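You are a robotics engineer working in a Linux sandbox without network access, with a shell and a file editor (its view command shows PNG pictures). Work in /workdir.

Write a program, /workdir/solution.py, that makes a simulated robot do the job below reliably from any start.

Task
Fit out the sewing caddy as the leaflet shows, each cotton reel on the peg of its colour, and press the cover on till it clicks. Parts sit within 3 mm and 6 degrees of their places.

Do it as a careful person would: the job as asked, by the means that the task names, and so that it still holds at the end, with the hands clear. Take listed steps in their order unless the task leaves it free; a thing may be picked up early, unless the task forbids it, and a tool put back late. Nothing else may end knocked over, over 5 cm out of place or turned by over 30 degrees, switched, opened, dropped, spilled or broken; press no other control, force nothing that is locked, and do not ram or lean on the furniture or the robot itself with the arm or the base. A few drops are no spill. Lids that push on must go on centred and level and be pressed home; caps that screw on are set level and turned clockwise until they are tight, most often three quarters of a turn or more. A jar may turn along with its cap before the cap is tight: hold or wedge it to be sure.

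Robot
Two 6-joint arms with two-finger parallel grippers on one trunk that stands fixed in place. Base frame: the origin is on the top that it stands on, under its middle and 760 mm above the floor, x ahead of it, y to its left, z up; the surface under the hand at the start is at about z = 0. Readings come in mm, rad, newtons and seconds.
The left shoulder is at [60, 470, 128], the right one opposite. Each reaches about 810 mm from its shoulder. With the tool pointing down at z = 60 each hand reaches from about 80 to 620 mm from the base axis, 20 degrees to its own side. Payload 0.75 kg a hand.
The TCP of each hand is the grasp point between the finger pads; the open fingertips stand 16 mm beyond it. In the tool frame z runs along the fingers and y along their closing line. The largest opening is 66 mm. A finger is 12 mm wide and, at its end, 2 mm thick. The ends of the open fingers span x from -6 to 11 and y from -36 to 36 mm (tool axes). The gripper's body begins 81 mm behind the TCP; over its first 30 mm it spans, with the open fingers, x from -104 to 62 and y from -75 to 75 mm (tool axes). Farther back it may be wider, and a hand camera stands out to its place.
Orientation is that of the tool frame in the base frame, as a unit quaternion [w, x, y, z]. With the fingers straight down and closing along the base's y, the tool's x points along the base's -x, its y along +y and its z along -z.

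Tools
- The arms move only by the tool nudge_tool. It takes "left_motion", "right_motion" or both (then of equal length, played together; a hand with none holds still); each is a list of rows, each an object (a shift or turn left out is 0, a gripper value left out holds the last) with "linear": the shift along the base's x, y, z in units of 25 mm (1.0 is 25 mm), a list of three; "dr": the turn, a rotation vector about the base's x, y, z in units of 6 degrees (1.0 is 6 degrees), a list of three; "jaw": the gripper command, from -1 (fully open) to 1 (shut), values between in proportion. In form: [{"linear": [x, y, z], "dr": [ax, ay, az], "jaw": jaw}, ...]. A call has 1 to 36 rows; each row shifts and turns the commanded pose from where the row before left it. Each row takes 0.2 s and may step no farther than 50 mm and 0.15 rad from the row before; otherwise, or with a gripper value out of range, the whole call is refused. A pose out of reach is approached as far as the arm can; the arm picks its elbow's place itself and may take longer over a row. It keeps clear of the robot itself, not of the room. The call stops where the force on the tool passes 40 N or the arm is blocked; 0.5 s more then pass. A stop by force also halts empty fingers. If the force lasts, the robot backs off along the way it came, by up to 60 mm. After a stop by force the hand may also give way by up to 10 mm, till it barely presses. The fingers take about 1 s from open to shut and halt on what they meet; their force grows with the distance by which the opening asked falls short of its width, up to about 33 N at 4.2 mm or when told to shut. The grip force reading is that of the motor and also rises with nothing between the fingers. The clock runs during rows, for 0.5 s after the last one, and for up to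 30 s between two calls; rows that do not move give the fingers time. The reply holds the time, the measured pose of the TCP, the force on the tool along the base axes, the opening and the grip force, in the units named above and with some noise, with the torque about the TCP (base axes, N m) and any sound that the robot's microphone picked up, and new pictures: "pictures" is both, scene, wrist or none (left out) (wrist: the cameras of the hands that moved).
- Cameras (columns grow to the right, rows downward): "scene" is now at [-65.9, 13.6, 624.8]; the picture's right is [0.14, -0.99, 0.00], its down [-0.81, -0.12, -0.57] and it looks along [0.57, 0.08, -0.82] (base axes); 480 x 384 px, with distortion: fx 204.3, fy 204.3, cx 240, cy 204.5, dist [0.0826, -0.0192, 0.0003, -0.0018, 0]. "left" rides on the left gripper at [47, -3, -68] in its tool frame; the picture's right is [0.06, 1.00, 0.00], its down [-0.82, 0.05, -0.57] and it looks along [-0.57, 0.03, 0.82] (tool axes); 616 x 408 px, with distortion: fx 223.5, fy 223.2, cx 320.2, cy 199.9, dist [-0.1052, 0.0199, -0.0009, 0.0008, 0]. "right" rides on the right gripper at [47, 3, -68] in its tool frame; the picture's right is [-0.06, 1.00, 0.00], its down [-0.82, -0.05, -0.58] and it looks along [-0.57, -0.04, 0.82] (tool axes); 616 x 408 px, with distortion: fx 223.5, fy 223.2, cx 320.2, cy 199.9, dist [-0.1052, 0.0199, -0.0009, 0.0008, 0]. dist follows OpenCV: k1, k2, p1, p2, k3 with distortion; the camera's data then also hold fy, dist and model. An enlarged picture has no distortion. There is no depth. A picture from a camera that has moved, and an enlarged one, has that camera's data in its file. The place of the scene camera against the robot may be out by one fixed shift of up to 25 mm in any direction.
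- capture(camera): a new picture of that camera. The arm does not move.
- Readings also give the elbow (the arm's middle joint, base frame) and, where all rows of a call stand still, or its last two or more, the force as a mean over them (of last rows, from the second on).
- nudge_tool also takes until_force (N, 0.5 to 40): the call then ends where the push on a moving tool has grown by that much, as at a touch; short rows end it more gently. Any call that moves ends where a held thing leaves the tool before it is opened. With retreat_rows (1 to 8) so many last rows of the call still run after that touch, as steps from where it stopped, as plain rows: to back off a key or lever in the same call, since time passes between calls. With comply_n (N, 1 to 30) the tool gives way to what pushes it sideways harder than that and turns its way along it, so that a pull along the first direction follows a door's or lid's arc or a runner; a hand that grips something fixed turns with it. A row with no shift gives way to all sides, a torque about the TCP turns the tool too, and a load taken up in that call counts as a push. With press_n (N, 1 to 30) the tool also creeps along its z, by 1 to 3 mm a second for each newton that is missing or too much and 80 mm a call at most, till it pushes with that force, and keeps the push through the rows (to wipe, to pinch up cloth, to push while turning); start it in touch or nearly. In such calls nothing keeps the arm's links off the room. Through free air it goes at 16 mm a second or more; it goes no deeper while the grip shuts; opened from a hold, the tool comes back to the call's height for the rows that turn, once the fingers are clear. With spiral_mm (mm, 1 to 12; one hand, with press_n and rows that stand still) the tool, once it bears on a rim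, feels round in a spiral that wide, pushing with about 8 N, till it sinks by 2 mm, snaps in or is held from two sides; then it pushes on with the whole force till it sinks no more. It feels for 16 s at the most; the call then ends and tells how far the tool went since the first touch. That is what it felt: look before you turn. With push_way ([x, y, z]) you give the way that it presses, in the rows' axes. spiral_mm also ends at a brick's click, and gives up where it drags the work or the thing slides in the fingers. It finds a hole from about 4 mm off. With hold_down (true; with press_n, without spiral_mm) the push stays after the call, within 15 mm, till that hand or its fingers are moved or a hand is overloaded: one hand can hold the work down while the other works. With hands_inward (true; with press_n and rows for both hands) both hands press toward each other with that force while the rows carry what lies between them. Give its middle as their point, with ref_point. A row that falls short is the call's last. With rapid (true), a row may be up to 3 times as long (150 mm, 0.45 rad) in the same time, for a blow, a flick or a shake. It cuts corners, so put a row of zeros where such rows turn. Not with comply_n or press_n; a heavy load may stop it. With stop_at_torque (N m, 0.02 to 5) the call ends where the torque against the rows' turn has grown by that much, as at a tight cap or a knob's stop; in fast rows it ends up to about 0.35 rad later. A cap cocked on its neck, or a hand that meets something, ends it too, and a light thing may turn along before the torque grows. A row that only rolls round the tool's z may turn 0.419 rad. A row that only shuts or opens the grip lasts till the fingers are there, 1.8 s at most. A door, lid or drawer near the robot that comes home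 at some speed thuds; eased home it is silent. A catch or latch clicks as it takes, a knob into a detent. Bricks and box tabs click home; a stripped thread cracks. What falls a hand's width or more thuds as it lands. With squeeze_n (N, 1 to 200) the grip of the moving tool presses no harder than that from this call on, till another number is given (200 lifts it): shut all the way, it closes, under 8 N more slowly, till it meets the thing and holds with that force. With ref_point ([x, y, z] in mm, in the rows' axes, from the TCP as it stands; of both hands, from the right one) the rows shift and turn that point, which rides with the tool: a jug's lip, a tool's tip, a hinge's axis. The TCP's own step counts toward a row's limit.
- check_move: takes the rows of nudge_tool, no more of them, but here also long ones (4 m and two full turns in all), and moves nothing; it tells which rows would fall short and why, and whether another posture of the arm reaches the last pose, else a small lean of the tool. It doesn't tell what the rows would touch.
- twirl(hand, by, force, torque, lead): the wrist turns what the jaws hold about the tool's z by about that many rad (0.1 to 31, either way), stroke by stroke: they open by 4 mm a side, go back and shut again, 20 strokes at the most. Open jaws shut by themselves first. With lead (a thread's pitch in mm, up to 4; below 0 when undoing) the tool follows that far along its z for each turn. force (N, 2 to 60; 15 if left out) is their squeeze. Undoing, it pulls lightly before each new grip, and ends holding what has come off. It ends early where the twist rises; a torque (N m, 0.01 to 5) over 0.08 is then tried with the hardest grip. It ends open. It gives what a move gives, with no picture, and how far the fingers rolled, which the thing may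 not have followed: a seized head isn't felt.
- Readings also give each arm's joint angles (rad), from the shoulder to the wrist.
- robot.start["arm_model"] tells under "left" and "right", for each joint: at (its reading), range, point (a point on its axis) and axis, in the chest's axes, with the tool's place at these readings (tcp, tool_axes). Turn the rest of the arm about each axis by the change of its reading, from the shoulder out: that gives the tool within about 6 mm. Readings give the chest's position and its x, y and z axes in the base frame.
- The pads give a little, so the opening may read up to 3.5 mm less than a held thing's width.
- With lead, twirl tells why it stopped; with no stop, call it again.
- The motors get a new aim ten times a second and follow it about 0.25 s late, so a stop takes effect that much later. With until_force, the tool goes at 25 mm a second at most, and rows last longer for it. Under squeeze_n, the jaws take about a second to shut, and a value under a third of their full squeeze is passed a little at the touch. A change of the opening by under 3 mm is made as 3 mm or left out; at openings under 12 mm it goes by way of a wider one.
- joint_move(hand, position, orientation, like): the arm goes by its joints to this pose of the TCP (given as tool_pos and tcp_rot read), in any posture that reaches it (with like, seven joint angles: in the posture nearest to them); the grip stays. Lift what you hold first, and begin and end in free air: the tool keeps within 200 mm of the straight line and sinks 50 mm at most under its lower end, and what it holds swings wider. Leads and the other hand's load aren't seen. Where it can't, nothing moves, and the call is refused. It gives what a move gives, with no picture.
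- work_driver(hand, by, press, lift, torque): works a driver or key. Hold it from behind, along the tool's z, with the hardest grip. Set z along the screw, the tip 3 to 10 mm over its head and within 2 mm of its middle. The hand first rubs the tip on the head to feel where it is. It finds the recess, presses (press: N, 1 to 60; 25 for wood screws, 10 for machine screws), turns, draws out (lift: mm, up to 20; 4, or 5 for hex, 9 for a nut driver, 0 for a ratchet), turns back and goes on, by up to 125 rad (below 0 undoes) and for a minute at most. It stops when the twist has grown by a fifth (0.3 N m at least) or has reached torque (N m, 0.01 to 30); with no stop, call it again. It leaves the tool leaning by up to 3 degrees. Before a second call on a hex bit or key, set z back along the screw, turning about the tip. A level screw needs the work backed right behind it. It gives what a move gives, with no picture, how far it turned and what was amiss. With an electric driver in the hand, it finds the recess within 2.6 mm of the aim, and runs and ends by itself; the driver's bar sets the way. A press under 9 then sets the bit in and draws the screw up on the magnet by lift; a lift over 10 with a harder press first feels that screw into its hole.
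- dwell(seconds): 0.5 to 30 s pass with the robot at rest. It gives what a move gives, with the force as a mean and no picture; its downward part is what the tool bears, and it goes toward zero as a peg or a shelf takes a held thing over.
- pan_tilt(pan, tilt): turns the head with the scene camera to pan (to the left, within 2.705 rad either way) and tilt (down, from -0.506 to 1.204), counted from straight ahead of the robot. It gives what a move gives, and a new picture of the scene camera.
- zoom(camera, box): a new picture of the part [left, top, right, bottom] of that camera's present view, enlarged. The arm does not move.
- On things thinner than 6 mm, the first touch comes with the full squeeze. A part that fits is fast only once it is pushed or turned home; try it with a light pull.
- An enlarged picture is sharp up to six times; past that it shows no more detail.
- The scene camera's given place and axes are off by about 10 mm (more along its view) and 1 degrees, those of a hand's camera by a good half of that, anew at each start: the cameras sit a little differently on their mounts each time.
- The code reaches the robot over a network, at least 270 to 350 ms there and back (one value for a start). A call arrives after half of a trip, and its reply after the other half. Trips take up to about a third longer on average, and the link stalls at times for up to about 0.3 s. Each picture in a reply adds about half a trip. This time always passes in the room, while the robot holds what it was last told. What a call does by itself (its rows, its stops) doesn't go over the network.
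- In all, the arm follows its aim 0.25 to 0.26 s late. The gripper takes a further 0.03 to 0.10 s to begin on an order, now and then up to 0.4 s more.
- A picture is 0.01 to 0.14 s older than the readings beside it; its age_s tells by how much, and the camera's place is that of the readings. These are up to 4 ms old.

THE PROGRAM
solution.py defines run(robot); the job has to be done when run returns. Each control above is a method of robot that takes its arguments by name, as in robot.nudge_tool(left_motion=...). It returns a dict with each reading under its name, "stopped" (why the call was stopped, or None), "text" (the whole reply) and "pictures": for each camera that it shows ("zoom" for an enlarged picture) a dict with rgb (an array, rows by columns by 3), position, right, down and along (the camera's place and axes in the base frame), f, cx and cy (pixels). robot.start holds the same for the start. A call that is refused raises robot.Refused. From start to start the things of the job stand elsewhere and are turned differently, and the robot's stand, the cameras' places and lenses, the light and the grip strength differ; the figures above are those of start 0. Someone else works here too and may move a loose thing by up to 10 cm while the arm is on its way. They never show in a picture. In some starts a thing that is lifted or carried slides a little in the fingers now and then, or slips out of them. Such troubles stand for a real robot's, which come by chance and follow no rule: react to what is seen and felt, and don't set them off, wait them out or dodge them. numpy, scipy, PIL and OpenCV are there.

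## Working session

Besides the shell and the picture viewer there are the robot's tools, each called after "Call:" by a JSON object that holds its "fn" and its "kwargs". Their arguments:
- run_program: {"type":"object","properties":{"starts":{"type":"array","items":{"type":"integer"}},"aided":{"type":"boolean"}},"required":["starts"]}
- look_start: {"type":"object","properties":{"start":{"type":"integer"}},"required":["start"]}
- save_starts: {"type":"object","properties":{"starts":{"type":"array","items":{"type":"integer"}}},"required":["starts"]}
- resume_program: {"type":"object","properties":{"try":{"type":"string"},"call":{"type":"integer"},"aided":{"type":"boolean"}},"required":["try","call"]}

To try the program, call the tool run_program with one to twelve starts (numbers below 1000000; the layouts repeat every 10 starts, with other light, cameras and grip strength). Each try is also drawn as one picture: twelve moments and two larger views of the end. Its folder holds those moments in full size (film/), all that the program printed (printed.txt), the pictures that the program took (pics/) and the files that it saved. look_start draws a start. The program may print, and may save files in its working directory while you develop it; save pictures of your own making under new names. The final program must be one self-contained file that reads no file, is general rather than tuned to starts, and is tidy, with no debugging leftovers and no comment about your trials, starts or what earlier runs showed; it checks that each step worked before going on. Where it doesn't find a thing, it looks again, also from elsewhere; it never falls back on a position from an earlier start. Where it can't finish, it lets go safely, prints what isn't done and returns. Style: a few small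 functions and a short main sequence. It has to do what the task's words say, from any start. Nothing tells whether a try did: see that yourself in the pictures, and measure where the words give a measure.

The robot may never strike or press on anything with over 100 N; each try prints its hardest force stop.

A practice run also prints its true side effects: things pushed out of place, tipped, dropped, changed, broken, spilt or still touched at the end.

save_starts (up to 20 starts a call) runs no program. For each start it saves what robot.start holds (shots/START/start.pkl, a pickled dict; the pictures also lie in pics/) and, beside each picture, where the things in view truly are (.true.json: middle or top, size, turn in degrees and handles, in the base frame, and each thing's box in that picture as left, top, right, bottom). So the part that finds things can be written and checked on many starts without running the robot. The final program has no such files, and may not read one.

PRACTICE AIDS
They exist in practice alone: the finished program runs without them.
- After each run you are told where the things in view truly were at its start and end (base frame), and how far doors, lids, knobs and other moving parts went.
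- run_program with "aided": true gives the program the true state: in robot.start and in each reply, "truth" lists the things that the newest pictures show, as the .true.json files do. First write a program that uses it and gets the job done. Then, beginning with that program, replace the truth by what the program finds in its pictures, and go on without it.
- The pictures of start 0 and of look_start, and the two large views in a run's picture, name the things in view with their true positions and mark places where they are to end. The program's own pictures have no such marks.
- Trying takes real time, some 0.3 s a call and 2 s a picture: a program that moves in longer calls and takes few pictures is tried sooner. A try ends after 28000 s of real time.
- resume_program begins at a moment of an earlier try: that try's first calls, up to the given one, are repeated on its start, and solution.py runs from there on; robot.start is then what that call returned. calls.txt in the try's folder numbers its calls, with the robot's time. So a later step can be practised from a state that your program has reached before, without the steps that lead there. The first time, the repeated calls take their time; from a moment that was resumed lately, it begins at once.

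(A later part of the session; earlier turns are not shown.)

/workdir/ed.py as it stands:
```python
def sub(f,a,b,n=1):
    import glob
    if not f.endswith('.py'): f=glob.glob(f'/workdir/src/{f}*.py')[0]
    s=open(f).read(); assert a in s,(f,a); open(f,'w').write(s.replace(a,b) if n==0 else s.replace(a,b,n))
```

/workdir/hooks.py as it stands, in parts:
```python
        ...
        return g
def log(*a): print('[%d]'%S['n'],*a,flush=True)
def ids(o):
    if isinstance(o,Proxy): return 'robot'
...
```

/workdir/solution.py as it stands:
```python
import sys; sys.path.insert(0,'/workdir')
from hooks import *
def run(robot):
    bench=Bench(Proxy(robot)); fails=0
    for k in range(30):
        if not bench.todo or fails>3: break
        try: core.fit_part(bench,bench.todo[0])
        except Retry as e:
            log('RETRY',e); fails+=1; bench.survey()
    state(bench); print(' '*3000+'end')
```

Call:
{"fn": "run_program", "kwargs": {"starts": [0,5]}}

```text
start 0: the program ran to its end; ended at 2756 s after 1784 calls; force stops 0; side effects: none; picture: runs/019_start0/film.png
truly, at the start (base frame, mm): reel rack middle [458.0, 15.0, 35.0], turned -90.0 degrees; red cotton reel middle [442.0, 192.0, 29.0], turned -90.0 degrees; orange cotton reel middle [507.0, 223.0, 29.0], turned 43.0 degrees; yellow cotton reel middle [375.0, 192.0, 29.0], turned -90.0 degrees; green cotton reel middle [481.0, 375.0, 12.0], turned -177.0 degrees; blue cotton reel middle [103.0, 253.0, 20.0], turned 7.0 degrees; purple cotton reel middle [442.0, 252.0, 29.0], turned -90.0 degrees; long divider middle [510.0, 15.0, 27.0], turned -90.0 degrees; short divider middle [540.0, 90.0, 27.0], turned -90.0 degrees; short divider middle [540.0, -60.0, 27.0], turned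 -90.0 degrees; needle wheel middle [391.0, 382.0, 9.0], turned -170.0 degrees; tape measure middle [245.0, 192.0, 18.0], turned -90.0 degrees; pin cushion middle [366.0, 247.0, 25.0], turned 162.0 degrees; brass thimble middle [245.0, 252.0, 20.0], turned -90.0 degrees; white bobbin middle [235.0, 412.0, 6.0], turned -21.0 degrees; white bobbin middle [306.0, 228.0, 15.0], turned 15.0 degrees
truly, at the end (base frame, mm): reel rack middle [373.0, 13.0, 31.0], turned -90.0 degrees; red cotton reel middle [377.0, 113.0, 41.0], turned -112.0 degrees; orange cotton reel middle [377.0, 73.0, 41.0], turned 14.0 degrees; yellow cotton reel middle [378.0, 33.0, 41.0], turned -121.0 degrees; green cotton reel middle [378.0, -7.0, 41.0], turned 72.0 degrees; blue cotton reel middle [378.0, -47.0, 41.0], turned -7.0 degrees; purple cotton reel middle [378.0, -87.0, 41.0], turned -164.0 degrees; long divider middle [343.0, 14.0, 31.0], turned -90.0 degrees; short divider middle [283.0, 56.0, 31.0], turned 0.0 degrees; short divider middle [283.0, -28.0, 31.0], turned 180.0 degrees; needle wheel middle [264.0, 98.0, 28.0], turned 160.0 degrees; tape measure middle [263.0, -72.0, 28.0], turned -89.0 degrees; pin cushion middle [264.0, 13.0, 35.0], turned 57.0 degrees; brass thimble middle [219.0, 291.0, 20.0], turned -80.0 degrees; white bobbin middle [235.0, 412.0, 6.0], turned -21.0 degrees; white bobbin middle [306.0, 228.0, 15.0], turned 15.0 degrees
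                                                                                                                                                                                                                                                                                                                                                                                                                                                                                                                                                                                                                                                                                                                                                                                                                                                                                                                                                                                                                                                                                                                                                                                                                                                                                                                                                                                                                                                                                                                                                                                                                                                                                                                                                                                                                                                                                                                                                                                                                                                                                                                                                                                                                                                                                                                                                                                                                                                                                                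                                                                                                end

start 5: the program ran to its end; ended at 2531 s after 1704 calls; force stops 0; side effects: none; picture: runs/019_start5/film.png
truly, at the start (base frame, mm): reel rack middle [458.0, 15.0, 35.0], turned -90.0 degrees; red cotton reel middle [442.0, 192.0, 29.0], turned -90.0 degrees; orange cotton reel middle [529.0, 211.0, 29.0], turned 4.0 degrees; yellow cotton reel middle [576.0, 211.0, 20.0], turned 91.0 degrees; green cotton reel middle [415.0, 295.0, 29.0], turned -76.0 degrees; blue cotton reel middle [286.0, 390.0, 20.0], turned -55.0 degrees; purple cotton reel middle [442.0, 252.0, 29.0], turned -90.0 degrees; long divider middle [510.0, 15.0, 27.0], turned -90.0 degrees; short divider middle [540.0, 90.0, 27.0], turned -90.0 degrees; short divider middle [540.0, -60.0, 27.0], turned -90.0 degrees; needle wheel middle [386.0, 396.0, 9.0], turned -160.0 degrees; tape measure middle [245.0, 192.0, 18.0], turned -90.0 degrees; pin cushion middle [332.0, 250.0, 25.0], turned -126.0 degrees; brass thimble middle [226.0, 268.0, 20.0], turned -90.0 degrees; white bobbin middle [211.0, 423.0, 6.0], turned -105.0 degrees; white bobbin middle [196.0, 199.0, 6.0], turned 124.0 degrees
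truly, at the end (base frame, mm): reel rack middle [374.0, 15.0, 31.0], turned -90.0 degrees; red cotton reel middle [379.0, 115.0, 41.0], turned -105.0 degrees; orange cotton reel middle [378.0, 75.0, 41.0], turned -41.0 degrees; yellow cotton reel middle [378.0, 35.0, 41.0], turned 16.0 degrees; green cotton reel middle [378.0, -6.0, 41.0], turned -121.0 degrees; blue cotton reel middle [378.0, -46.0, 41.0], turned -115.0 degrees; purple cotton reel middle [378.0, -85.0, 41.0], turned -150.0 degrees; long divider middle [345.0, 15.0, 31.0], turned -90.0 degrees; short divider middle [284.0, -28.0, 31.0], turned 0.0 degrees; short divider middle [285.0, 58.0, 31.0], turned 180.0 degrees; needle wheel middle [265.0, 100.0, 28.0], turned 168.0 degrees; tape measure middle [265.0, -71.0, 28.0], turned -90.0 degrees; pin cushion middle [265.0, 15.0, 35.0], turned 124.0 degrees; brass thimble middle [318.0, 100.0, 30.0], turned -99.0 degrees; white bobbin middle [211.0, 423.0, 6.0], turned -105.0 degrees; white bobbin middle [317.0, -70.0, 25.0], turned 108.0 degrees
                                                                                                                                                                                                                                                                                                                                                                                                                                                                                                                                                                                                                                                                                                                                                                                                                                                                                                                                                                                                                                                                                                                                                                                                                                                                                                                                                                      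                                                                                                                                                                                                                                                                                                                                                                                                                                                                                                                                                                                                                                                                                                                                                                                                                                                                                                                                                                                                                                                                                                                                                                                                                          end
```

```bash
cd /workdir; python - <<'E'
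from ed import sub
sub('hooks.py',"def log(*a): print('[%d]'%S['n'],*a,flush=True)","def log(*a):\n    if os.path.abspath('.')!='/workdir': print('[%d]'%S['n'],*a,file=open('log.txt','a'))")
E
sed -i "s/; print(' '\*3000+'end')//" solution.py
for r in 019_start0 019_start5; do echo $r; grep "==\|RETRY\|STOP\|SOUND" runs/$r/printed.txt | sed 's/== step //' | tr '\n' ';' | cut -c1-1500; echo; done;  awk '/== step 13/{p=1} p' runs/019_start0/printed.txt | grep -v "settled" | cut -c1-130 | sed 's/refine //; s/share //' | head -40
```

```text
019_start0
[58] 0 reel rack t=64;[83] 1 red reel t=139;[85] RETRY the red reel is not where it was;[116] 1 red reel t=150;[145] 2 orange reel t=228;[169] 3 yellow reel t=266;[202] 4 green reel t=320;[237] 5 blue reel t=388;[260] 6 purple reel t=427;[288] 7 short divider t=475;[318] 8 short divider t=521;[347] 9 long divider t=573;[447] 10 needle wheel t=722;[485] 11 pin cushion t=784;[511] 12 tape measure t=827;[534] 13 chalk pencil t=865;[569] 14 needle case t=924;[592] 15 thimble t=962;[678] 15 thimble t=1093;[756] 15 thimble t=1208;[848] 15 thimble t=1348;[929] 15 thimble t=1469;[1011] 15 thimble t=1591;[1098] 15 thimble t=1724;[1190] 15 thimble t=1863;[1268] 15 thimble t=1979;[1337] 15 thimble t=2078;[1427] 15 thimble t=2216;[1512] 15 thimble t=2343;[1608] 15 thimble t=2490;[1700] 15 thimble t=2631;

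019_start5
[48] 0 reel rack t=64;[75] 1 red reel t=131;[100] 2 orange reel t=168;[123] 3 yellow reel t=203;[146] 4 green reel t=239;[168] 5 blue reel t=272;[191] 6 purple reel t=309;[215] 7 short divider t=347;[244] 8 short divider t=396;[270] 9 long divider t=440;[300] 10 needle wheel t=483;[327] 11 pin cushion t=526;[334] RETRY the pin cushion is not in the fingers;[355] 11 pin cushion t=544;[379] 12 tape measure t=598;[411] 13 chalk pencil t=647;[439] 14 needle case t=690;[473] 15 thimble t=756;[573] 15 thimble t=904;[653] 15 thimble t=1013;[750] 15 thimble t=1152;[854] 15 thimble t=1304;[957] 15 thimble t=1454;[1060] 15 thimble t=1604;[1169] 15 thimble t=1765;[1267] 15 thimble t=1907;[1383] 15 thimble t=2079;[1493] 15 thimble t=2239;[1596] 16 bobbin t=2386;[1630] 17 bobbin t=2441;[1644] RETRY the bobbin is not in the fingers;[1665] 17 bobbin t=2472;[1683] RETRY the bobbin is not in the fingers;

[534] == step 13 chalk pencil t=865
[534]   plan l0.0 -30/15>-60/15 at [254.6 324.7  26.6] tilt 0
[536]   chalk pencil [-0.6  0.4  1.2 -0.3 -0.4 -0. ] 0.72 n 69 at [245.6 321.7  30. ] axis [-0.4  0.3]
[536]   plan l0.0 -30/15>-60/15 at [245.6 321.7  30. ] tilt 1
[541]   grip 0.0 -> 13.5 F33 moved [-0.4 -0.7  0.4]
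[545]   chalk pencil [-0.8  0.6 -1.   1.7  1.5  0.3] 0.71 n 130 at [ -4.3 -15.9 113.2] axis [ 1.6 -1.4]
[548]   chalk pencil [ 0.1 -0.1 -0.1  0.2  0.1  0.3] 0.69 n 127 at [  3.  -16.2  63. ] axis [-0.1 -0.1]
[557]   entered [ 3.4 -3.8 11.8] F [-0.2  1.4  5.7]
[561]   chalk pencil [-0.   0.3 -0.   1.8  0.6  0. ] 0.72 n 131 at [ -0.1 -16.6  59.1] axis [ 0.6 -2.3]
[563]   entered [-0.2 -0.7  2.1] F [-1.3  3.6  1.5]
[566]   chalk pencil [ 0.2 -0.4 -0.   0.7  0.6 -0.1] 0.62 n 92 at [  0.9 -18.2  43. ] axis [ 0.3 -0.1]
[567]   grip 20.0 -> 19.7 F0 moved [ 0.1 -0.6 -0. ]
[569]   chalk pencil [ 0.5 -0.7  2.6 -1.8 -1.2 -0. ] 0.76 n 63 at [  0.5 -17.7  45.1] axis [-1.2  1.8]
[569] == step 14 needle case t=924
[569]   plan l0.0 -15/15>-60/15 at [188.8 264.2  37.3] tilt 0
[571]   needle case [-0.2  0.   0.6  0.1  0.1  0. ] 0.75 n 92 at [186.  264.   36.7] axis [ 0.1 -0.1]
[571]   plan l0.0 -15/15>-60/15 at [186.  264.   36.7] tilt 0
[577]   grip 0.0 -> 13.5 F33 moved [ 1.2 -0.5  0.5]
[581]   needle case [-1.1  1.6 -2.3  1.1  0.7 -0.1] 0.74 n 176 at [ -3.   19.5 113. ] axis [ 0.8 -0.9]
[584]   needle case [-0.1  0.2  0.3 -0.  -0.2 -0.7] 0.76 n 181 at [ 2.4 16.9 61.5] axis [-0.3 -0.2]
[586]   entered [ 0.4 -0.1  0.3] F [-1.5  1.6 -0.9]
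[589]   needle case [ 0.  -0.1 -0.4  1.   0.8 -0.3] 0.70 n 137 at [ 1.1 16.5 40.4] axis [ 0.6 -0.8]
[590]   grip 20.0 -> 19.7 F0 moved [-0.3  0.2  0.3]
[592]   needle case [ 0.7 -0.  -1.  -0.4 -0.3 -0. ] 0.64 n 68 at [ 0.7 17.  41.5] axis [-0.3  0.4]
[592] == step 15 thimble t=962
[592]   plan l0.5 -45/0>-60/0 at [-67.4 236.9  20.1] tilt 0
[594]   thimble [-0.4  0.3  2.3 -0.   0.2  0. ] 0.62 n 37 at [-68.4 238.3  22.9] axis [0.2 0.1]
[594]   plan l0.5 -45/-0>-60/0 at [-68.4 238.3  22.9] tilt 0
[599]   grip 0.0 -> 16.5 F32 moved [-0.  -1.1  0.4]
[603]   thimble [-1.3  1.5  1.  -3.6 -1.7 -0.3] 0.72 n 79 at [ 2.6 87.9 99.9] axis [-1.5  3.9]
[606]   thimble [ 0.   0.   0.1  0.  -0.1 -0.1] 0.64 n 73 at [ 2.5 84.  50.2] axis [-0.1  0.1]
[608]   entered [-0.3  0.3  2.2] F [-1.2  1.   4.1]
[610]   calib False [0. 0. 0. 0. 0. 0.]
[611]   thimble [-0.4  0.8  0.4  6.3  3.3  0.1] 0.72 n 81 at [ 2.1 85.1 35.8] axis [ 3.2 -6.1]
[615]   thimble [-0.   0.  -0.1  0.1  0.4 -0.1] 0.70 n 78 at [ 2.7 85.3 46.5] axis [ 0.5 -0.2]
[622]   entered [-0.6  1.   0.8] F [-3.3  4.7  2.3]
[625]   thimble [-0.  -0.  -0.4  3.   1.8 -0.3] 0.68 n 79 at [ 1.9 85.4 34.4] axis [ 1.7 -3. ]
[629]   thimble [ 0.  -0.1 -0.2  0.1  0.2 -0.2] 0.70 n 80 at [ 2.4 84.1 47.7] axis [ 0.3 -0.3]
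[634]   entered [-0.9  1.  -0.3] F [-2.8  3.6 -1. ]
[637]   thimble [ 0.  -0.1 -0.2  0.3  0.  -0.5] 0.68 n 77 at [ 1.7 85.5 33.5] axis [-0.1 -0. ]
```

```bash
cd /workdir; cat > lg.sh <<'E'
#!/bin/bash
# lg.sh RUN from to
f=/workdir/runs/$1/log.txt; [ -f $f ] || f=/workdir/runs/$1/printed.txt
awk -v a=$2 -v b=$3 -F'[][]' '$2>=a && $2<=b' $f | cut -c1-150 | sed 's/refine //; s/share //; s/  */ /g; s/\[ /[/g; s/ \]/]/g'
E
chmod +x lg.sh; ./lg.sh 019_start0 83 120; ./lg.sh 019_start0 347 447 | grep -v settled; ./lg.sh 019_start5 327 362;  ./lg.sh 019_start5 439 473; ./lg.sh 019_start5 1585 1704
```

```text
[83] reel rack [1.3 -0.1 0.1 0. -0.2 0.] 0.83 n 479 at [60.9 -0.1 30.8] axis [-0.2 -0.]
[83] == step 1 red reel t=139
[83] plan l0.0 -30/15>-45/15 at [133.1 178.3 27.2] tilt 0
[85] red reel [-0.6 0.2 0.3 0.1 -0. 0.] 0.02 n 4 at [132.5 168.4 33.1] axis [-0. -0.1]
[85] RETRY the red reel is not where it was
[116] == step 1 red reel t=150
[116] plan l0.0 -45/16>-45/15 at [120.7 121.2 30.3] tilt 2
[118] red reel [-0. 0. -0.2 0.3 0.6 -0.] 0.85 n 213 at [120.5 120.7 26.9] axis [-0.3 0.2]
[118] plan l0.0 -30/15>-45/15 at [120.5 120.7 26.9] tilt 0
[347] short divider [0.2 0.6 0.7 0.1 0.3 -0.1] 0.98 n 60 at [-30.8 -41.9 31.2] axis [0.3 -0.1]
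[347] == step 9 long divider t=573
[347] plan l2.8 -90/30>-90/30 at [199.4 0.3 26.9] tilt 0
[350] long divider [-1.6 3.2 1.9 0.4 0. 0.1] 0.92 n 97 at [197.8 3.5 28.8] axis [-0.3 -0.4]
[350] plan l2.7 -90/30>-90/30 at [197.8 3.5 28.8] tilt 0
[355] grip 0.0 -> 1.9 F34 moved [0.7 0.7 0.1]
[360] long divider [-0.3 -2.9 -3.5 -0.4 -0.1 0.2] 0.81 n 299 at [29.7 -5.4 97.8] axis [0.2 0.3]
[364] long divider [-0.2 0. 1. 0.3 -0.2 0.2] 0.83 n 287 at [31.4 0.8 55.7] axis [-0.3 -0.4]
[373] entered [0.5 -0. 3.8] F [-3.4 3.4 0.]
[377] long divider [-0.2 -0.7 0.3 -4. 1. 0.4] 0.72 n 293 at [32.3 -2.3 42.8] axis [0.5 5.2]
[382] long divider [0.3 0.1 -0.4 0. -1.1 -0.6] 0.79 n 290 at [27.5 0.2 56.1] axis [-0.8 -0.3]
[386] entered [0.5 -1.1 3.7] F [-2. 2.8 0.2]
[390] long divider [-0. 1.8 -0.1 6.5 1.6 -0.9] 0.78 n 310 at [32.5 -1.3 42.1] axis [1.1 -5.1]
[395] long divider [0. -0.4 0.4 0.3 -1.5 0.9] 0.80 n 270 at [29.6 -1.2 54.8] axis [-1.2 -0.6]
[404] entered [2. -1.4 9.3] F [-1.5 4.3 3.9]
[409] long divider [0. -0.2 0.2 -0.2 -0. 0.1] 0.78 n 266 at [29.3 -0. 56.5] axis [0.1 -0.3]
[412] entered [0.5 -2.3 3.9] F [-4.2 5.3 0.6]
[416] long divider [-0.3 -0.8 0.6 -3.4 0.7 0.4] 0.80 n 296 at [32.9 -6.4 43.4] axis [0.3 5.1]
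[421] long divider [0.2 0.3 -0.4 0.1 -0.6 -0.4] 0.82 n 286 at [31.7 -2.5 59.8] axis [-0.5 0.3]
[429] entered [1.8 -0.6 5.] F [-0.4 1.3 1.7]
[433] long divider [0.2 -0. -0.9 -2.3 0. 1.1] 0.80 n 312 at [34.3 -0.7 38.1] axis [-0.5 2.9]
[438] long divider [0. -0.4 0.3 0.3 -0.3 -1.3] 0.81 n 292 at [29.4 -1.6 56.9] axis [-0.1 -0.5]
[440] entered [-0.6 -0. 1.9] F [-1.3 1.1 0.]
[444] long divider [-0.1 1.2 0.7 0.5 0.5 -0.3] 0.82 n 286 at [30.2 0.9 31.3] axis [0.6 -0.1]
[445] grip 8.0 -> 7.8 F0 moved [-0.1 0.8 -0.2]
[447] long divider [-0.6 0.7 0.7 -0.1 0.3 -0.] 0.85 n 82 at [30. 0.7 31.2] axis [0.3 0.1]
[447] == step 10 needle wheel t=722
[447] plan l0.0 -15/10>-45/10 at [80.4 368.9 8.3] tilt 0
[327] needle wheel [0.8 -0.6 1.5 0.3 0.1 0.] 0.85 n 161 at [-49.2 84.4 28.5] axis [0.1 -0.3]
[327] == step 11 pin cushion t=526
[327] plan l0.1 -30/10>-135/10 at [21. 235.5 24.9] tilt 0
[329] pin cushion [-1. 0.7 1.3 0. 0.3 -0.] 0.53 n 72 at [19.6 234. 26.1] axis [0.3 -0.]
[329] plan l0.1 -30/10>-135/10 at [19.6 234. 26.1] tilt 0
[332] settled in 1 [0.1 -0.4 0.1]
[334] grip 0.0 -> 0.0 F26 moved [1.1 -0.6 0.2]
[334] RETRY the pin cushion is not in the fingers
[355] == step 11 pin cushion t=544
[355] plan l0.1 -30/15>-135/15 at [89.3 251. 24.9] tilt 0
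[357] pin cushion [-0.5 0.4 0.6 -0.2 0.2 -0.] 0.56 n 75 at [86.9 249.2 26.4] axis [0.2 0.2]
[357] plan l0.1 -30/15>-135/15 at [86.9 249.2 26.4] tilt 0
[360] settled in 1 [-0.2 0. -0.2]
[362] grip 0.0 -> 43.9 F33 moved [1.3 -0.3 0.4]
[439] chalk pencil [-0.2 -0.8 2.3 -1.3 -1.2 -0.] 0.68 n 56 at [-0.2 -17.8 44.8] axis [-1.2 1.3]
[439] == step 14 needle case t=690
[439] plan l7.7 -93/32>-165/-60 at [211.8 356.4 7.1] tilt 92
[441] needle case [-0. 1.1 1. 1. -0. -0.2] 0.81 n 100 at [208.4 353. 9.7] axis [0.1 57.3]
[441] plan l6.2 90/-43>-30/45 at [208.4 353. 9.7] tilt 90
[444] needle case [-0.4 1. 1.4 0.2 0. 0.] 0.81 n 102 at [209.6 352. 10.] axis [0.1 57.3]
[444] plan l6.2 90/-45>-30/45 at [209.6 352. 10.] tilt 92
[454] settled in 8 [0.6 -2.8 2.]
[456] grip 0.0 -> 13.7 F33 moved [0.6 1.3 -2.1]
[460] needle case [1.1 -0.6 1.9 2.9 5.3 0.3] 0.79 n 169 at [0. 15.8 109.9] axis [5.7 -2.9]
[463] needle case [0. -0. 0. -0.1 0.2 0.4] 0.73 n 157 at [1.1 18. 60.8] axis [0.2 -0.1]
[466] settled in 3 [-0.2 0.5 -1.1]
[467] entered [0.5 -0.4 -1.3] F [0.4 -3.9 -0.9]
[470] needle case [0. 0.1 0. 0.6 0.5 0.1] 0.85 n 127 at [1. 17.2 41.3] axis [-0. -0.4]
[471] grip 20.0 -> 19.6 F0 moved [-0.4 -1.3 0.1]
[473] needle case [0.9 -0.1 -1. 0.2 0.6 0.] 0.73 n 70 at [0.9 16.9 41.5] axis [0.6 -0.2]
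[473] == step 15 thimble t=756
[473] plan l0.5 -45/-0>-60/0 at [-86.4 253. 19.9] tilt 0
[1589] settled in 8 [2.3 0. -0.3]
[1590] entered [-0.4 -0.3 0.5] F [0. -1.7 0.7]
[1592] calib False [0. 0. 0. 0. 0. 0.]
[1593] thimble [0.2 -0.5 -1.3 1.2 0.6 -0.2] 0.58 n 62 at [2.2 84.8 31.] axis [0.7 -0.9]
[1594] grip 22.0 -> 22.3 F0 moved [2. -1.7 -0.9]
[1596] thimble [-0. 0.4 1.6 -1.4 -0.4 0.] 0.43 n 23 at [2. 85.4 31.3] axis [-0.4 1.4]
[1596] == step 16 bobbin t=2386
[1596] plan l0.4 0/20>-30/20 at [-116. 184. 5.4] tilt 0
[1598] bobbin [-0.5 -0.1 0.6 -0.2 -0.2 -0.] 0.70 n 107 at [-120.6 183.6 8.2] axis [0.5 -0.5]
[1598] plan l0.3 -15/19>-30/20 at [-120.6 183.6 8.2] tilt 1
[1608] settled in 8 [0.7 1.5 -2.7]
[1610] grip 0.0 -> 18.9 F33 moved [1.2 -0.4 0.8]
[1614] bobbin [-0.4 0. 0.6 -1.7 -4.5 -0.4] 0.73 n 221 at [2.9 -81.4 95.] axis [-4.4 2.2]
[1617] bobbin [0.1 -0. -0. -0.2 -0.3 0.1] 0.80 n 242 at [3.7 -82.5 72.7] axis [-0.1 0.6]
[1623] settled in 6 [0.2 0.5 -1.3]
[1624] entered [-0.7 -0.4 0.9] F [3.3 -7.8 2.]
[1627] bobbin [-0.1 0. 0.1 -0.2 0.2 -0.2] 0.70 n 200 at [1.9 -84.9 25.9] axis [0.2 0.2]
[1628] grip 25.0 -> 24.8 F0 moved [0.6 -0.6 0.1]
[1630] bobbin [-0.1 -0.1 2. -0.2 -0.8 0.] 0.68 n 97 at [1.9 -85.1 26.6] axis [-0.8 0.2]
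[1630] == step 17 bobbin t=2441
[1630] plan l1.7 -60/10>-60/10 at [-101.7 407.7 5.9] tilt 0
[1632] bobbin [-0. -0. 0.1 -0.8 -0.2 0.] 0.71 n 105 at [-104.9 407.1 8.8] axis [0.7 -2.]
[1632] plan l1.7 -60/8>-60/10 at [-104.9 407.1 8.8] tilt 2
[1642] settled in 8 [-12.5 -1. 29.8]
[1644] grip 0.0 -> 0.0 F26 moved [0.7 0. -0.]
[1644] RETRY the bobbin is not in the fingers
[1665] == step 17 bobbin t=2472
[1665] plan l1.4 -60/10>-60/10 at [-101.7 407.8 5.9] tilt 0
[1667] bobbin [-0.1 0.1 0.3 -0.7 -0.4 0.] 0.77 n 114 at [-105.1 406.7 9.] axis [1.2 -1.5]
[1667] plan l1.4 -60/8>-60/10 at [-105.1 406.7 9.] tilt 2
[1669] bobbin [0. -0.1 -0.1 -1. -0.3 0.] 0.76 n 111 at [-104.9 406.6 8.8] axis [0.9 -1.4]
[1669] plan l1.4 -60/8>-60/10 at [-104.9 406.6 8.8] tilt 2
[1671] bobbin [-0.1 0.1 0.3 -0.8 -0.6 0.] 0.78 n 115 at [-105. 406.7 9.] axis [1. -1.]
[1671] plan l1.4 -60/9>-60/10 at [-105. 406.7 9.] tilt 1
[1681] settled in 8 [-31.7 1.3 61.6]
[1683] grip 0.0 -> 0.0 F26 moved [-0.1 -0.5 -0.4]
[1683] RETRY the bobbin is not in the fingers
```

```bash
cd /workdir; ls; cat build.sh; wc -l src/*.py hooks.py solution.py tools.py ov.py; nproc; free -g
```

```text
__pycache__
ba.py
ba1.py
ba2.py
ba3.py
ba4.py
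build.sh
core.py
dev.py
ed.py
hooks.py
kin.py
lg.sh
mont.py
old.py
old2.py
ov.py
pics
rect.py
runs
shots
solution.py
src
start0
t1.py
t10.py
t11.py
t12.py
t13.py
t14.py
t15.py
t16.py
t17.py
t18.py
t19.py
t2.py
t20.py
t21.py
t22.py
t23.py
t24.py
t3.py
t4.py
t5.py
t6.py
t7.py
t8.py
t9.py
tools.py
v
vis.py
#!/bin/bash
# builds core.py (everything but dev hooks) and solution.py
cd /workdir; cat src/[0-9]*.py > core.py
   74 src/00_head.py
   97 src/10_shape.py
  129 src/20_things.py
  195 src/30_vision.py
  171 src/35_find.py
  271 src/40_arm.py
   79 src/50_setup.py
  114 src/55_plan.py
   83 src/60_bench.py
  148 src/70_handle.py
   26 src/90_main.py
   91 hooks.py
   10 solution.py
   49 tools.py
   21 ov.py
 1558 total
2
               total        used        free      shared  buff/cache   available
Mem:               3           0           2           0           0           3
Swap:              0           0           0
```

```bash
cd /workdir; cat src/00_head.py src/10_shape.py src/20_things.py
```

```text
"""Fit out the sewing caddy as its leaflet shows and press the cover on.

Every thing is known by its shape and colours, and is placed in the pictures by fitting the
edges of that shape. The caddy is the common reference: the scene camera and both arms are
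calibrated on it, and a held part is steered home by looking at part and caddy together.
Units are mm, rad and N. Poses are 4 x 4 matrices in the caddy's frame: its origin lies on
the desk under the middle of the tray, and its x runs from the wells to the reels.
"""
import itertools
from collections import namedtuple

import cv2
import numpy as np
from scipy.spatial.transform import Rotation

X, Y, Z = np.eye(3)
DEG = np.pi / 180


# ---------------------------------------------------------------- poses

def pose(place=(0, 0, 0), turn=(0, 0, 0)):
    """The pose with this origin and this rotation vector."""
    T = np.eye(4)
    T[:3, :3], T[:3, 3] = cv2.Rodrigues(np.array(turn, float))[0], place
    return T


def poses(places, turns):
    """An array of poses from their origins and a Rotation that holds as many turns."""
    T = np.tile(np.eye(4), (len(turns), 1, 1))
    T[:, :3, :3], T[:, :3, 3] = turns.as_matrix(), places
    return T


def aim(place, heading, lean):
    """The tool pose whose fingers point down, but for a lean toward the heading."""
    return pose(place, heading * Z) @ pose(turn=(np.pi - lean) * Y)


def inverse(T):
    return np.linalg.inv(T)


def apply(T, points):
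    return np.asarray(points, float) @ T[:3, :3].T + T[:3, 3]


def unit(v):
    return v / (np.linalg.norm(v, axis=-1, keepdims=True) + 1e-12)


def moved(T, step):
    """T shifted by step[:3] and turned about its own origin by step[3:], both in fixed axes."""
    out = pose(turn=step[3:]) @ T
    out[:3, 3] = T[:3, 3] + step[:3]
    return out


def raised(T, height):
    return pose(height * Z) @ T


def gap(A, B):
    """The step that moves pose A to pose B."""
    turn = Rotation.from_matrix(B[:3, :3] @ A[:3, :3].T).as_rotvec()
    return np.r_[B[:3, 3] - A[:3, 3], turn]


def spread(*sigmas):
    """Covariance of a pose from three spreads in mm and three in degrees."""
    return np.diag((np.array(sigmas, float) * [1, 1, 1, DEG, DEG, DEG]) ** 2)


# ---------------------------------------------------------------- shapes

# Hue, hue tolerance, least and most saturation. Where two faces meet, the earlier colour
# names the edge. 'light' is brighter than what lies beside it and 'dark' darker; 'grey' and
# 'any' take whatever edge there is; 'none' only hides what lies behind it, 'clear' not even that.
COLOURS = {
    'red': (1, 9, .56, 2), 'orange': (24, 7, .64, 2), 'yellow': (51, 6, .62, 2),
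    'green': (131, 18, .38, 2), 'blue': (223, 8, .52, 2), 'purple': (269, 14, .4, 2),
    'pink': (337, 11, .26, .58), 'rose': (0, 10, .16, .66), 'brass': (45, 6, .48, .86),
    'gold': (39, 8, .5, .9), 'brown': (24, 6.5, .36, .78), 'wood': (33, 8, .28, .58), 'sky': (207, 12, .2, .55),
    'tray': (207, 11, .45, 2), 'dark': (0, 999, -1, 2), 'white': (0, 999, -1, .24),
    'light': (0, 999, -1, .24), 'grey': (0, 999, -1, .27), 'any': (0, 999, -1, 2),
    'none': (0, -999, -1, 2), 'clear': (0, -999, -1, 2)}
NAMES = list(COLOURS)
RANGES = np.array(list(COLOURS.values()), np.float32)
DARK, WHITE, LIGHT, GREY, ANY, NONE, GLASS = range(len(NAMES) - 7, len(NAMES))


def loft(rings, colours):
    """Coloured quads between closed rings that run anticlockwise, listed from the top down."""
    rings = np.array(rings, float)
    ahead = np.roll(rings, -1, axis=1)
    quads = np.stack([rings[:-1], rings[1:], ahead[1:], ahead[:-1]], axis=2)
    return [(q, NAMES.index(c)) for band, c in zip(quads, colours.split()) for q in band]


def lathe(profile, colours, at=(0, 0), sides=24):
    """A round body from its (radius, height) profile."""
    a = np.arange(sides) * 2 * np.pi / sides
    ring = np.c_[np.cos(a), np.sin(a), 0 * a] * (1 + 2.5 / sides ** 2)
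    return loft([ring * r + [*at, z] for r, z in profile], colours)


def oblong(half_x, half_y, corner, z, at=(0, 0)):
    """A ring in the form of a rectangle with round corners."""
    points = []
    for k, (sx, sy) in enumerate(((1, 1), (-1, 1), (-1, -1), (1, -1))):
        a = (k + np.linspace(0, 1, 4)) * np.pi / 2
        middle = np.array([sx * (half_x - corner), sy * (half_y - corner)])
        arc = middle + corner * np.c_[np.cos(a), np.sin(a)]
        side = -2 * middle * ((1, 0), (0, 1))[k % 2]
        points += [*arc, *(arc[-1] + side * t for t in np.arange(1, 6) / 6)]
    return np.c_[np.array(points) + at, np.full(len(points), z)]


def block(half_x, half_y, corner, low, high, colours, at=(0, 0)):
    """A closed block; the colours are those of its top, sides and bottom."""
    return loft([oblong(s * half_x, s * half_y, s * corner, z, at)
                 for s, z in ((0, high), (1, high), (1, low), (0, low))], colours)


class Shape:
    """A coloured surface, with sample points along its edges and spots on its faces."""

    def __init__(self, faces, spacing=3.0, origin=(0, 0, 0)):
        self.quads = np.array([q for q, _ in faces]) - origin
        self.colour = np.array([c for _, c in faces] + [NONE])
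        self.centre = self.quads.mean(axis=1)
        cross = np.cross(self.quads[:, 2] - self.quads[:, 0], self.quads[:, 3] - self.quads[:, 1])
        self.normal = unit(cross)
        corners = [[tuple(p) for p in q] for q in self.quads.round(3).tolist()]
        owner = {(a, b): i for i, q in enumerate(corners)
                 for a, b in zip(q, q[1:] + q[:1]) if a != b}
        rows = []
        for (a, b), i in owner.items():
            j = owner.get((b, a), -1)
            a, b = np.array(a), np.array(b)
            if self.colour[i] >= NONE:
                continue
            convex = j < 0 or (self.centre[j] - a) @ self.normal[i] < -1e-3
            if convex or self.colour[i] < self.colour[j] or self.normal[i] @ self.normal[j] < .8:
                n = int(np.linalg.norm(b - a) / spacing) + 1
                rows += [(*(a + (b - a) * (k + .5) / n), *unit(b - a), i, j, convex)
                         for k in range(n)]
        rows = np.array(rows).reshape(-1, 9)
        self.point, self.tangent = rows[:, :3], rows[:, 3:6]
        self.face, self.other, self.convex = rows[:, 6:].astype(int).T
        area = np.linalg.norm(cross, axis=1) * (self.colour[:-1] < ANY)
        random = np.random.default_rng(0)
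        self.spot_face = random.choice(len(area), 600, p=area / area.sum())
        u, v = random.random((2, 600, 1))
        a, b, c, d = self.quads[self.spot_face].transpose(1, 0, 2)
        self.spot = (a + u * (b - a)) * (1 - v) + (d + u * (c - d)) * v

    def facing(self, eye):
        return (((eye - self.centre) * self.normal).sum(axis=1) > 0) & (self.colour[:-1] != GLASS)

    def edges(self, eye, creases=False):
        """Points, tangents and colours of the outlines, colour borders and creases seen from eye."""
        front = np.r_[self.facing(eye), False]
        mine, others = self.colour[self.face], self.colour[self.other]
        sharp = (self.normal[self.face] * self.normal[self.other]).sum(axis=1) < .8
        crease = creases & sharp & (mine == others) & (self.face < self.other) & front[self.other]
        seen = front[self.face] & (crease | np.where(front[self.other], mine < others, self.convex > 0))
        return self.point[seen], self.tangent[seen], np.where(crease, ANY, mine)[seen]


# ---------------------------------------------------------------- the things of the job

RAINBOW = ('red', 'orange', 'yellow', 'green', 'blue', 'purple')
PEGS = {c: (4.1, 100 - 40 * i) for i, c in enumerate(RAINBOW)}
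WELLS = {'red': (-50, 85), 'pink': (-50, 0), 'yellow': (-50, -85)}
CUPS = {'brown': (0, 17), 'white': (0, -17)}
POST, SPINDLE, PINS = (2, 85), (2, -85), ((59.6, 80), (59.6, -40))


def tray_faces():
    """The tray about its middle, with heights counted from the desk."""
    walls = ((0, 0, 0, 13), (87.5, 127.5, 5.5, 13), (87.5, 127.5, 5.5, 34), (90.1, 130, 8, 34),
             (90.1, 130, 8, 18.8), (94.3, 134.1, 11.4, 18.8), (94.3, 134.1, 11.4, 11.3))
    faces = loft([oblong(*wall) for wall in walls], 'tray ' * 6)
    for colour, at in WELLS.items():
        faces += lathe([(0, 19), (22.9, 19), (23.8, 19), (23.8, 23.7), (26.4, 23.7), (26.4, 13)],
                       f'{colour} none none any none', at, 32)
    for colour, at in CUPS.items():
        faces += lathe([(0, 15), (8.2, 15), (8.2, 28.8), (11.1, 28.8), (11.1, 13)],
                       f'none none {colour} {colour}', at)
    for at, tip, radius, top, pad in ((POST, 3.5, 5.5, 33, 11), (SPINDLE, 1.2, 2.5, 59, 9)):
        faces += lathe([(0, top), (tip, top), (radius, top - 2.6), (radius, 18.9), (pad, 18.9), (pad, 13)],
                       'white white white any none', at)
    for at in PINS:
        faces += lathe([(0, 21.1), (1.3, 21.1), (2.55, 18.6), (2.55, 13)], 'white ' * 3, at, 12)
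    return faces


def rack_faces():
    faces = block(22.85, 117.8, 3.8, 0, 7.9, 'light light none')
    for colour, (x, y) in PEGS.items():
        faces += lathe([(0, 35.5), (1.6, 35.5), (3, 33), (3, 7.9)], f'{colour} ' * 3, (x, y), 16)
        faces += lathe([(0, 8), (5.45, 8)], colour, (-15.3, y), 16)
    for _, y in PINS:
        faces += lathe([(0, 8), (3.6, 8)], 'dark', (0, y), 12)
    return faces


def divider_faces(half):
    along = np.linspace(20, half - 3, half // 25)
    side = [*((y, 0) for y in along), (half, 3), (half, 22), *((y, 22) for y in along[::-1]), (15, 35)]
    outline = np.array(side + [(-y, z) for y, z in side[::-1]])
    core = np.c_[outline[:, 0] * .9, np.full(len(outline), 11)]
    return loft([np.insert(ring, 0, x, axis=1) for x, ring in ((1.5, core), (1.5, outline), (-1.5, outline), (-1.5, core))],
                'grey ' * 3)


def cover_faces():
    faces = block(94, 134, 11, 0, 62.6, 'clear clear clear') + block(6.6, 49.5, 2, 75.2, 83.2, 'tray ' * 3)
    for side in (1, -1):
        faces += block(25, 1, .4, 0, 23.6, 'tray ' * 3, (0, 135.5 * side))
    return faces


def reel_faces(colour):
    half = [(0, 34), (3.5, 34), (3.5, 40), (4.95, 40), (11.25, 40), (12.5, 40), (12.5, 37.55), (12.1, 37.55)]
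    colours = f'none none white {colour} white white none'.split()
    return lathe(half + [(r, 40 - z) for r, z in half[::-1]], ' '.join([*colours, colour, *colours[::-1]]))


def disc_faces(colour, top, colours):
    return lathe(top + [(21, 15.8), (23, 13.8), (23, 1), (22, 0), (0, 0)], colours + f' {colour}' * 5, sides=32)


def cushion_faces():
    dome = [(21.1 * np.sin(a) ** .87, 14.3 + 17.4 * np.cos(a) ** .87) for a in np.linspace(0, 1.57, 7)]
    return lathe(dome + [(23, 13.6), (23, 1), (22, 0), (0, 0)], 'pink ' * 6 + 'wood ' * 4, sides=32)


CHALK = lathe([(0, 55), (2, 55), (7.5, 40), (7.5, 1.2), (6.3, 0), (0, 0)], 'sky sky white white white')
CASE = lathe([(0, 55), (6, 55), (7.5, 53.5), (7.5, 28.8), (7.5, 24.6), (7.5, 1.2), (6.3, 0), (0, 0)],
             'brown brown brown gold brown brown brown')
THIMBLE = lathe([(0, 21.5), (5.3, 21.5), (7.5, 18), (9.2, 0), (0, 0)], 'brass brass brass any')
BOBBIN = lathe([(0, 11.5), (2.95, 11.5), (10.1, 11.5), (10.1, 10.4), (9.4, 10.4), (9.4, 1.1), (10.1, 1.1),
                (10.1, 0), (2.95, 0), (0, 0)], 'dark grey grey none grey none grey grey dark')


class Kind:
    """A kind of part. Its origin is its middle; heights are given from its foot."""

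    def __init__(self, name, faces, width, grip, mark, turns=24, foot=0, tips=(0,)):
        corners = np.array([quad for quad, _ in faces]).reshape(-1, 3)
        self.half = abs(corners).max(axis=0) * [1, 1, .5]
        self.name, self.width, self.foot, self.round = name, width, foot, turns > 2
        self.shape = Shape(faces, 2.5 if self.round else 4, self.half[2] * Z)
        self.heading = np.pi / 2 * (turns == 2)
        self.outline = len(self.shape.edges(np.array([400., 0, 400]))[0])
        self.grip = np.array(grip) - self.half[2] * Z
        self.mark = (NAMES.index(mark[0]), mark[1], (mark[2] - self.half[2]) * Z)
        self.turns = np.array([pose(turn=2 * np.pi * k / turns * Z) for k in range(turns)])
        self.ends = [pose(turn=tip * DEG * Y) for tip in tips]

    def seat(self, at, foot, turn=0):
        return pose((*at, foot + self.half[2]), turn * Z)

    def depth(self, T):
        """How far its lowest point lies under its middle in pose T."""
        return -(self.shape.quads @ T[2, :3]).min()


TRAY = Shape(tray_faces(), 5)
RACK = Kind('reel rack', rack_faces(), 46, (4.1, 0, 22), ('light', 23, 7.9), turns=1, foot=17.4)
REELS = {c: Kind(f'{c} reel', reel_faces(c), 25, (0, 0, 26), (c, 12, 20), tips=(0, 180)) for c in RAINBOW}
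SHORT = Kind('short divider', divider_faces(57), 3, (0, 0, 27), ('grey', 1.5, 22), turns=2, foot=9.4, tips=(0, 6, -6))
LONG = Kind('long divider', divider_faces(126), 3, (0, 0, 27), ('grey', 1.5, 22), turns=2, foot=9.4)
WHEEL = Kind('needle wheel', disc_faces('red', [(0, 16), (4.2, 16), (20.1, 16)], 'red rose'), 46, (0, 0, 11), ('rose', 18, 16))
CUSHION = Kind('pin cushion', cushion_faces(), 46, (0, 0, 11), ('pink', 18, 22))
TAPE = Kind('tape measure', disc_faces('yellow', [(0, 18), (5.8, 18), (7, 16.8), (7, 15.8)], 'white white white'), 46, (0, 0, 11), ('yellow', 20, 10))
PENCIL = Kind('chalk pencil', CHALK, 15, (0, 0, 35), ('sky', 5, 45))
NEEDLES = Kind('needle case', CASE, 15, (0, 0, 38), ('brown', 8, 27))
THIMBLE = Kind('thimble', THIMBLE, 17, (0, 0, 11), ('brass', 8, 11))
BOBBIN = Kind('bobbin', BOBBIN, 20, (0, 0, 7), ('grey', 9, 6), tips=(0, 180))
COVER = Kind('cover', cover_faces(), 13.2, (0, 0, 76), ('tray', 6.6, 83.2), turns=2, foot=9.4)

# A step of the leaflet: the part, where it belongs, and how far it goes into or onto its holder.
Step = namedtuple('Step', 'kind seat depth')
RACK_SEAT = RACK.seat((59.6, 0), 13)
LEAFLET = [
    Step(RACK, RACK_SEAT, 8.1),
    *(Step(REELS[c], REELS[c].seat((59.6 + x, y), 21), 27.6) for c, (x, y) in PEGS.items()),
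    *(Step(SHORT, SHORT.seat((-31, y), 13, np.pi / 2), 21) for y in (42.5, -42.5)),
    Step(LONG, LONG.seat((30.6, 0), 13), 21),
    *(Step(kind, kind.seat(WELLS[c], 19), 4.7) for kind, c in zip((WHEEL, CUSHION, TAPE), WELLS)),
    *(Step(kind, kind.seat(CUPS[c], 15), 13.8) for kind, c in ((PENCIL, 'white'), (NEEDLES, 'brown'))),
    Step(THIMBLE, THIMBLE.seat(POST, 18.9), 14.1),
    *(Step(BOBBIN, BOBBIN.seat(SPINDLE, foot), 59 - foot) for foot in (18.9, 30.4, 41.9)),
    Step(COVER, COVER.seat((0, 0), 18.8), 15.2)]
```

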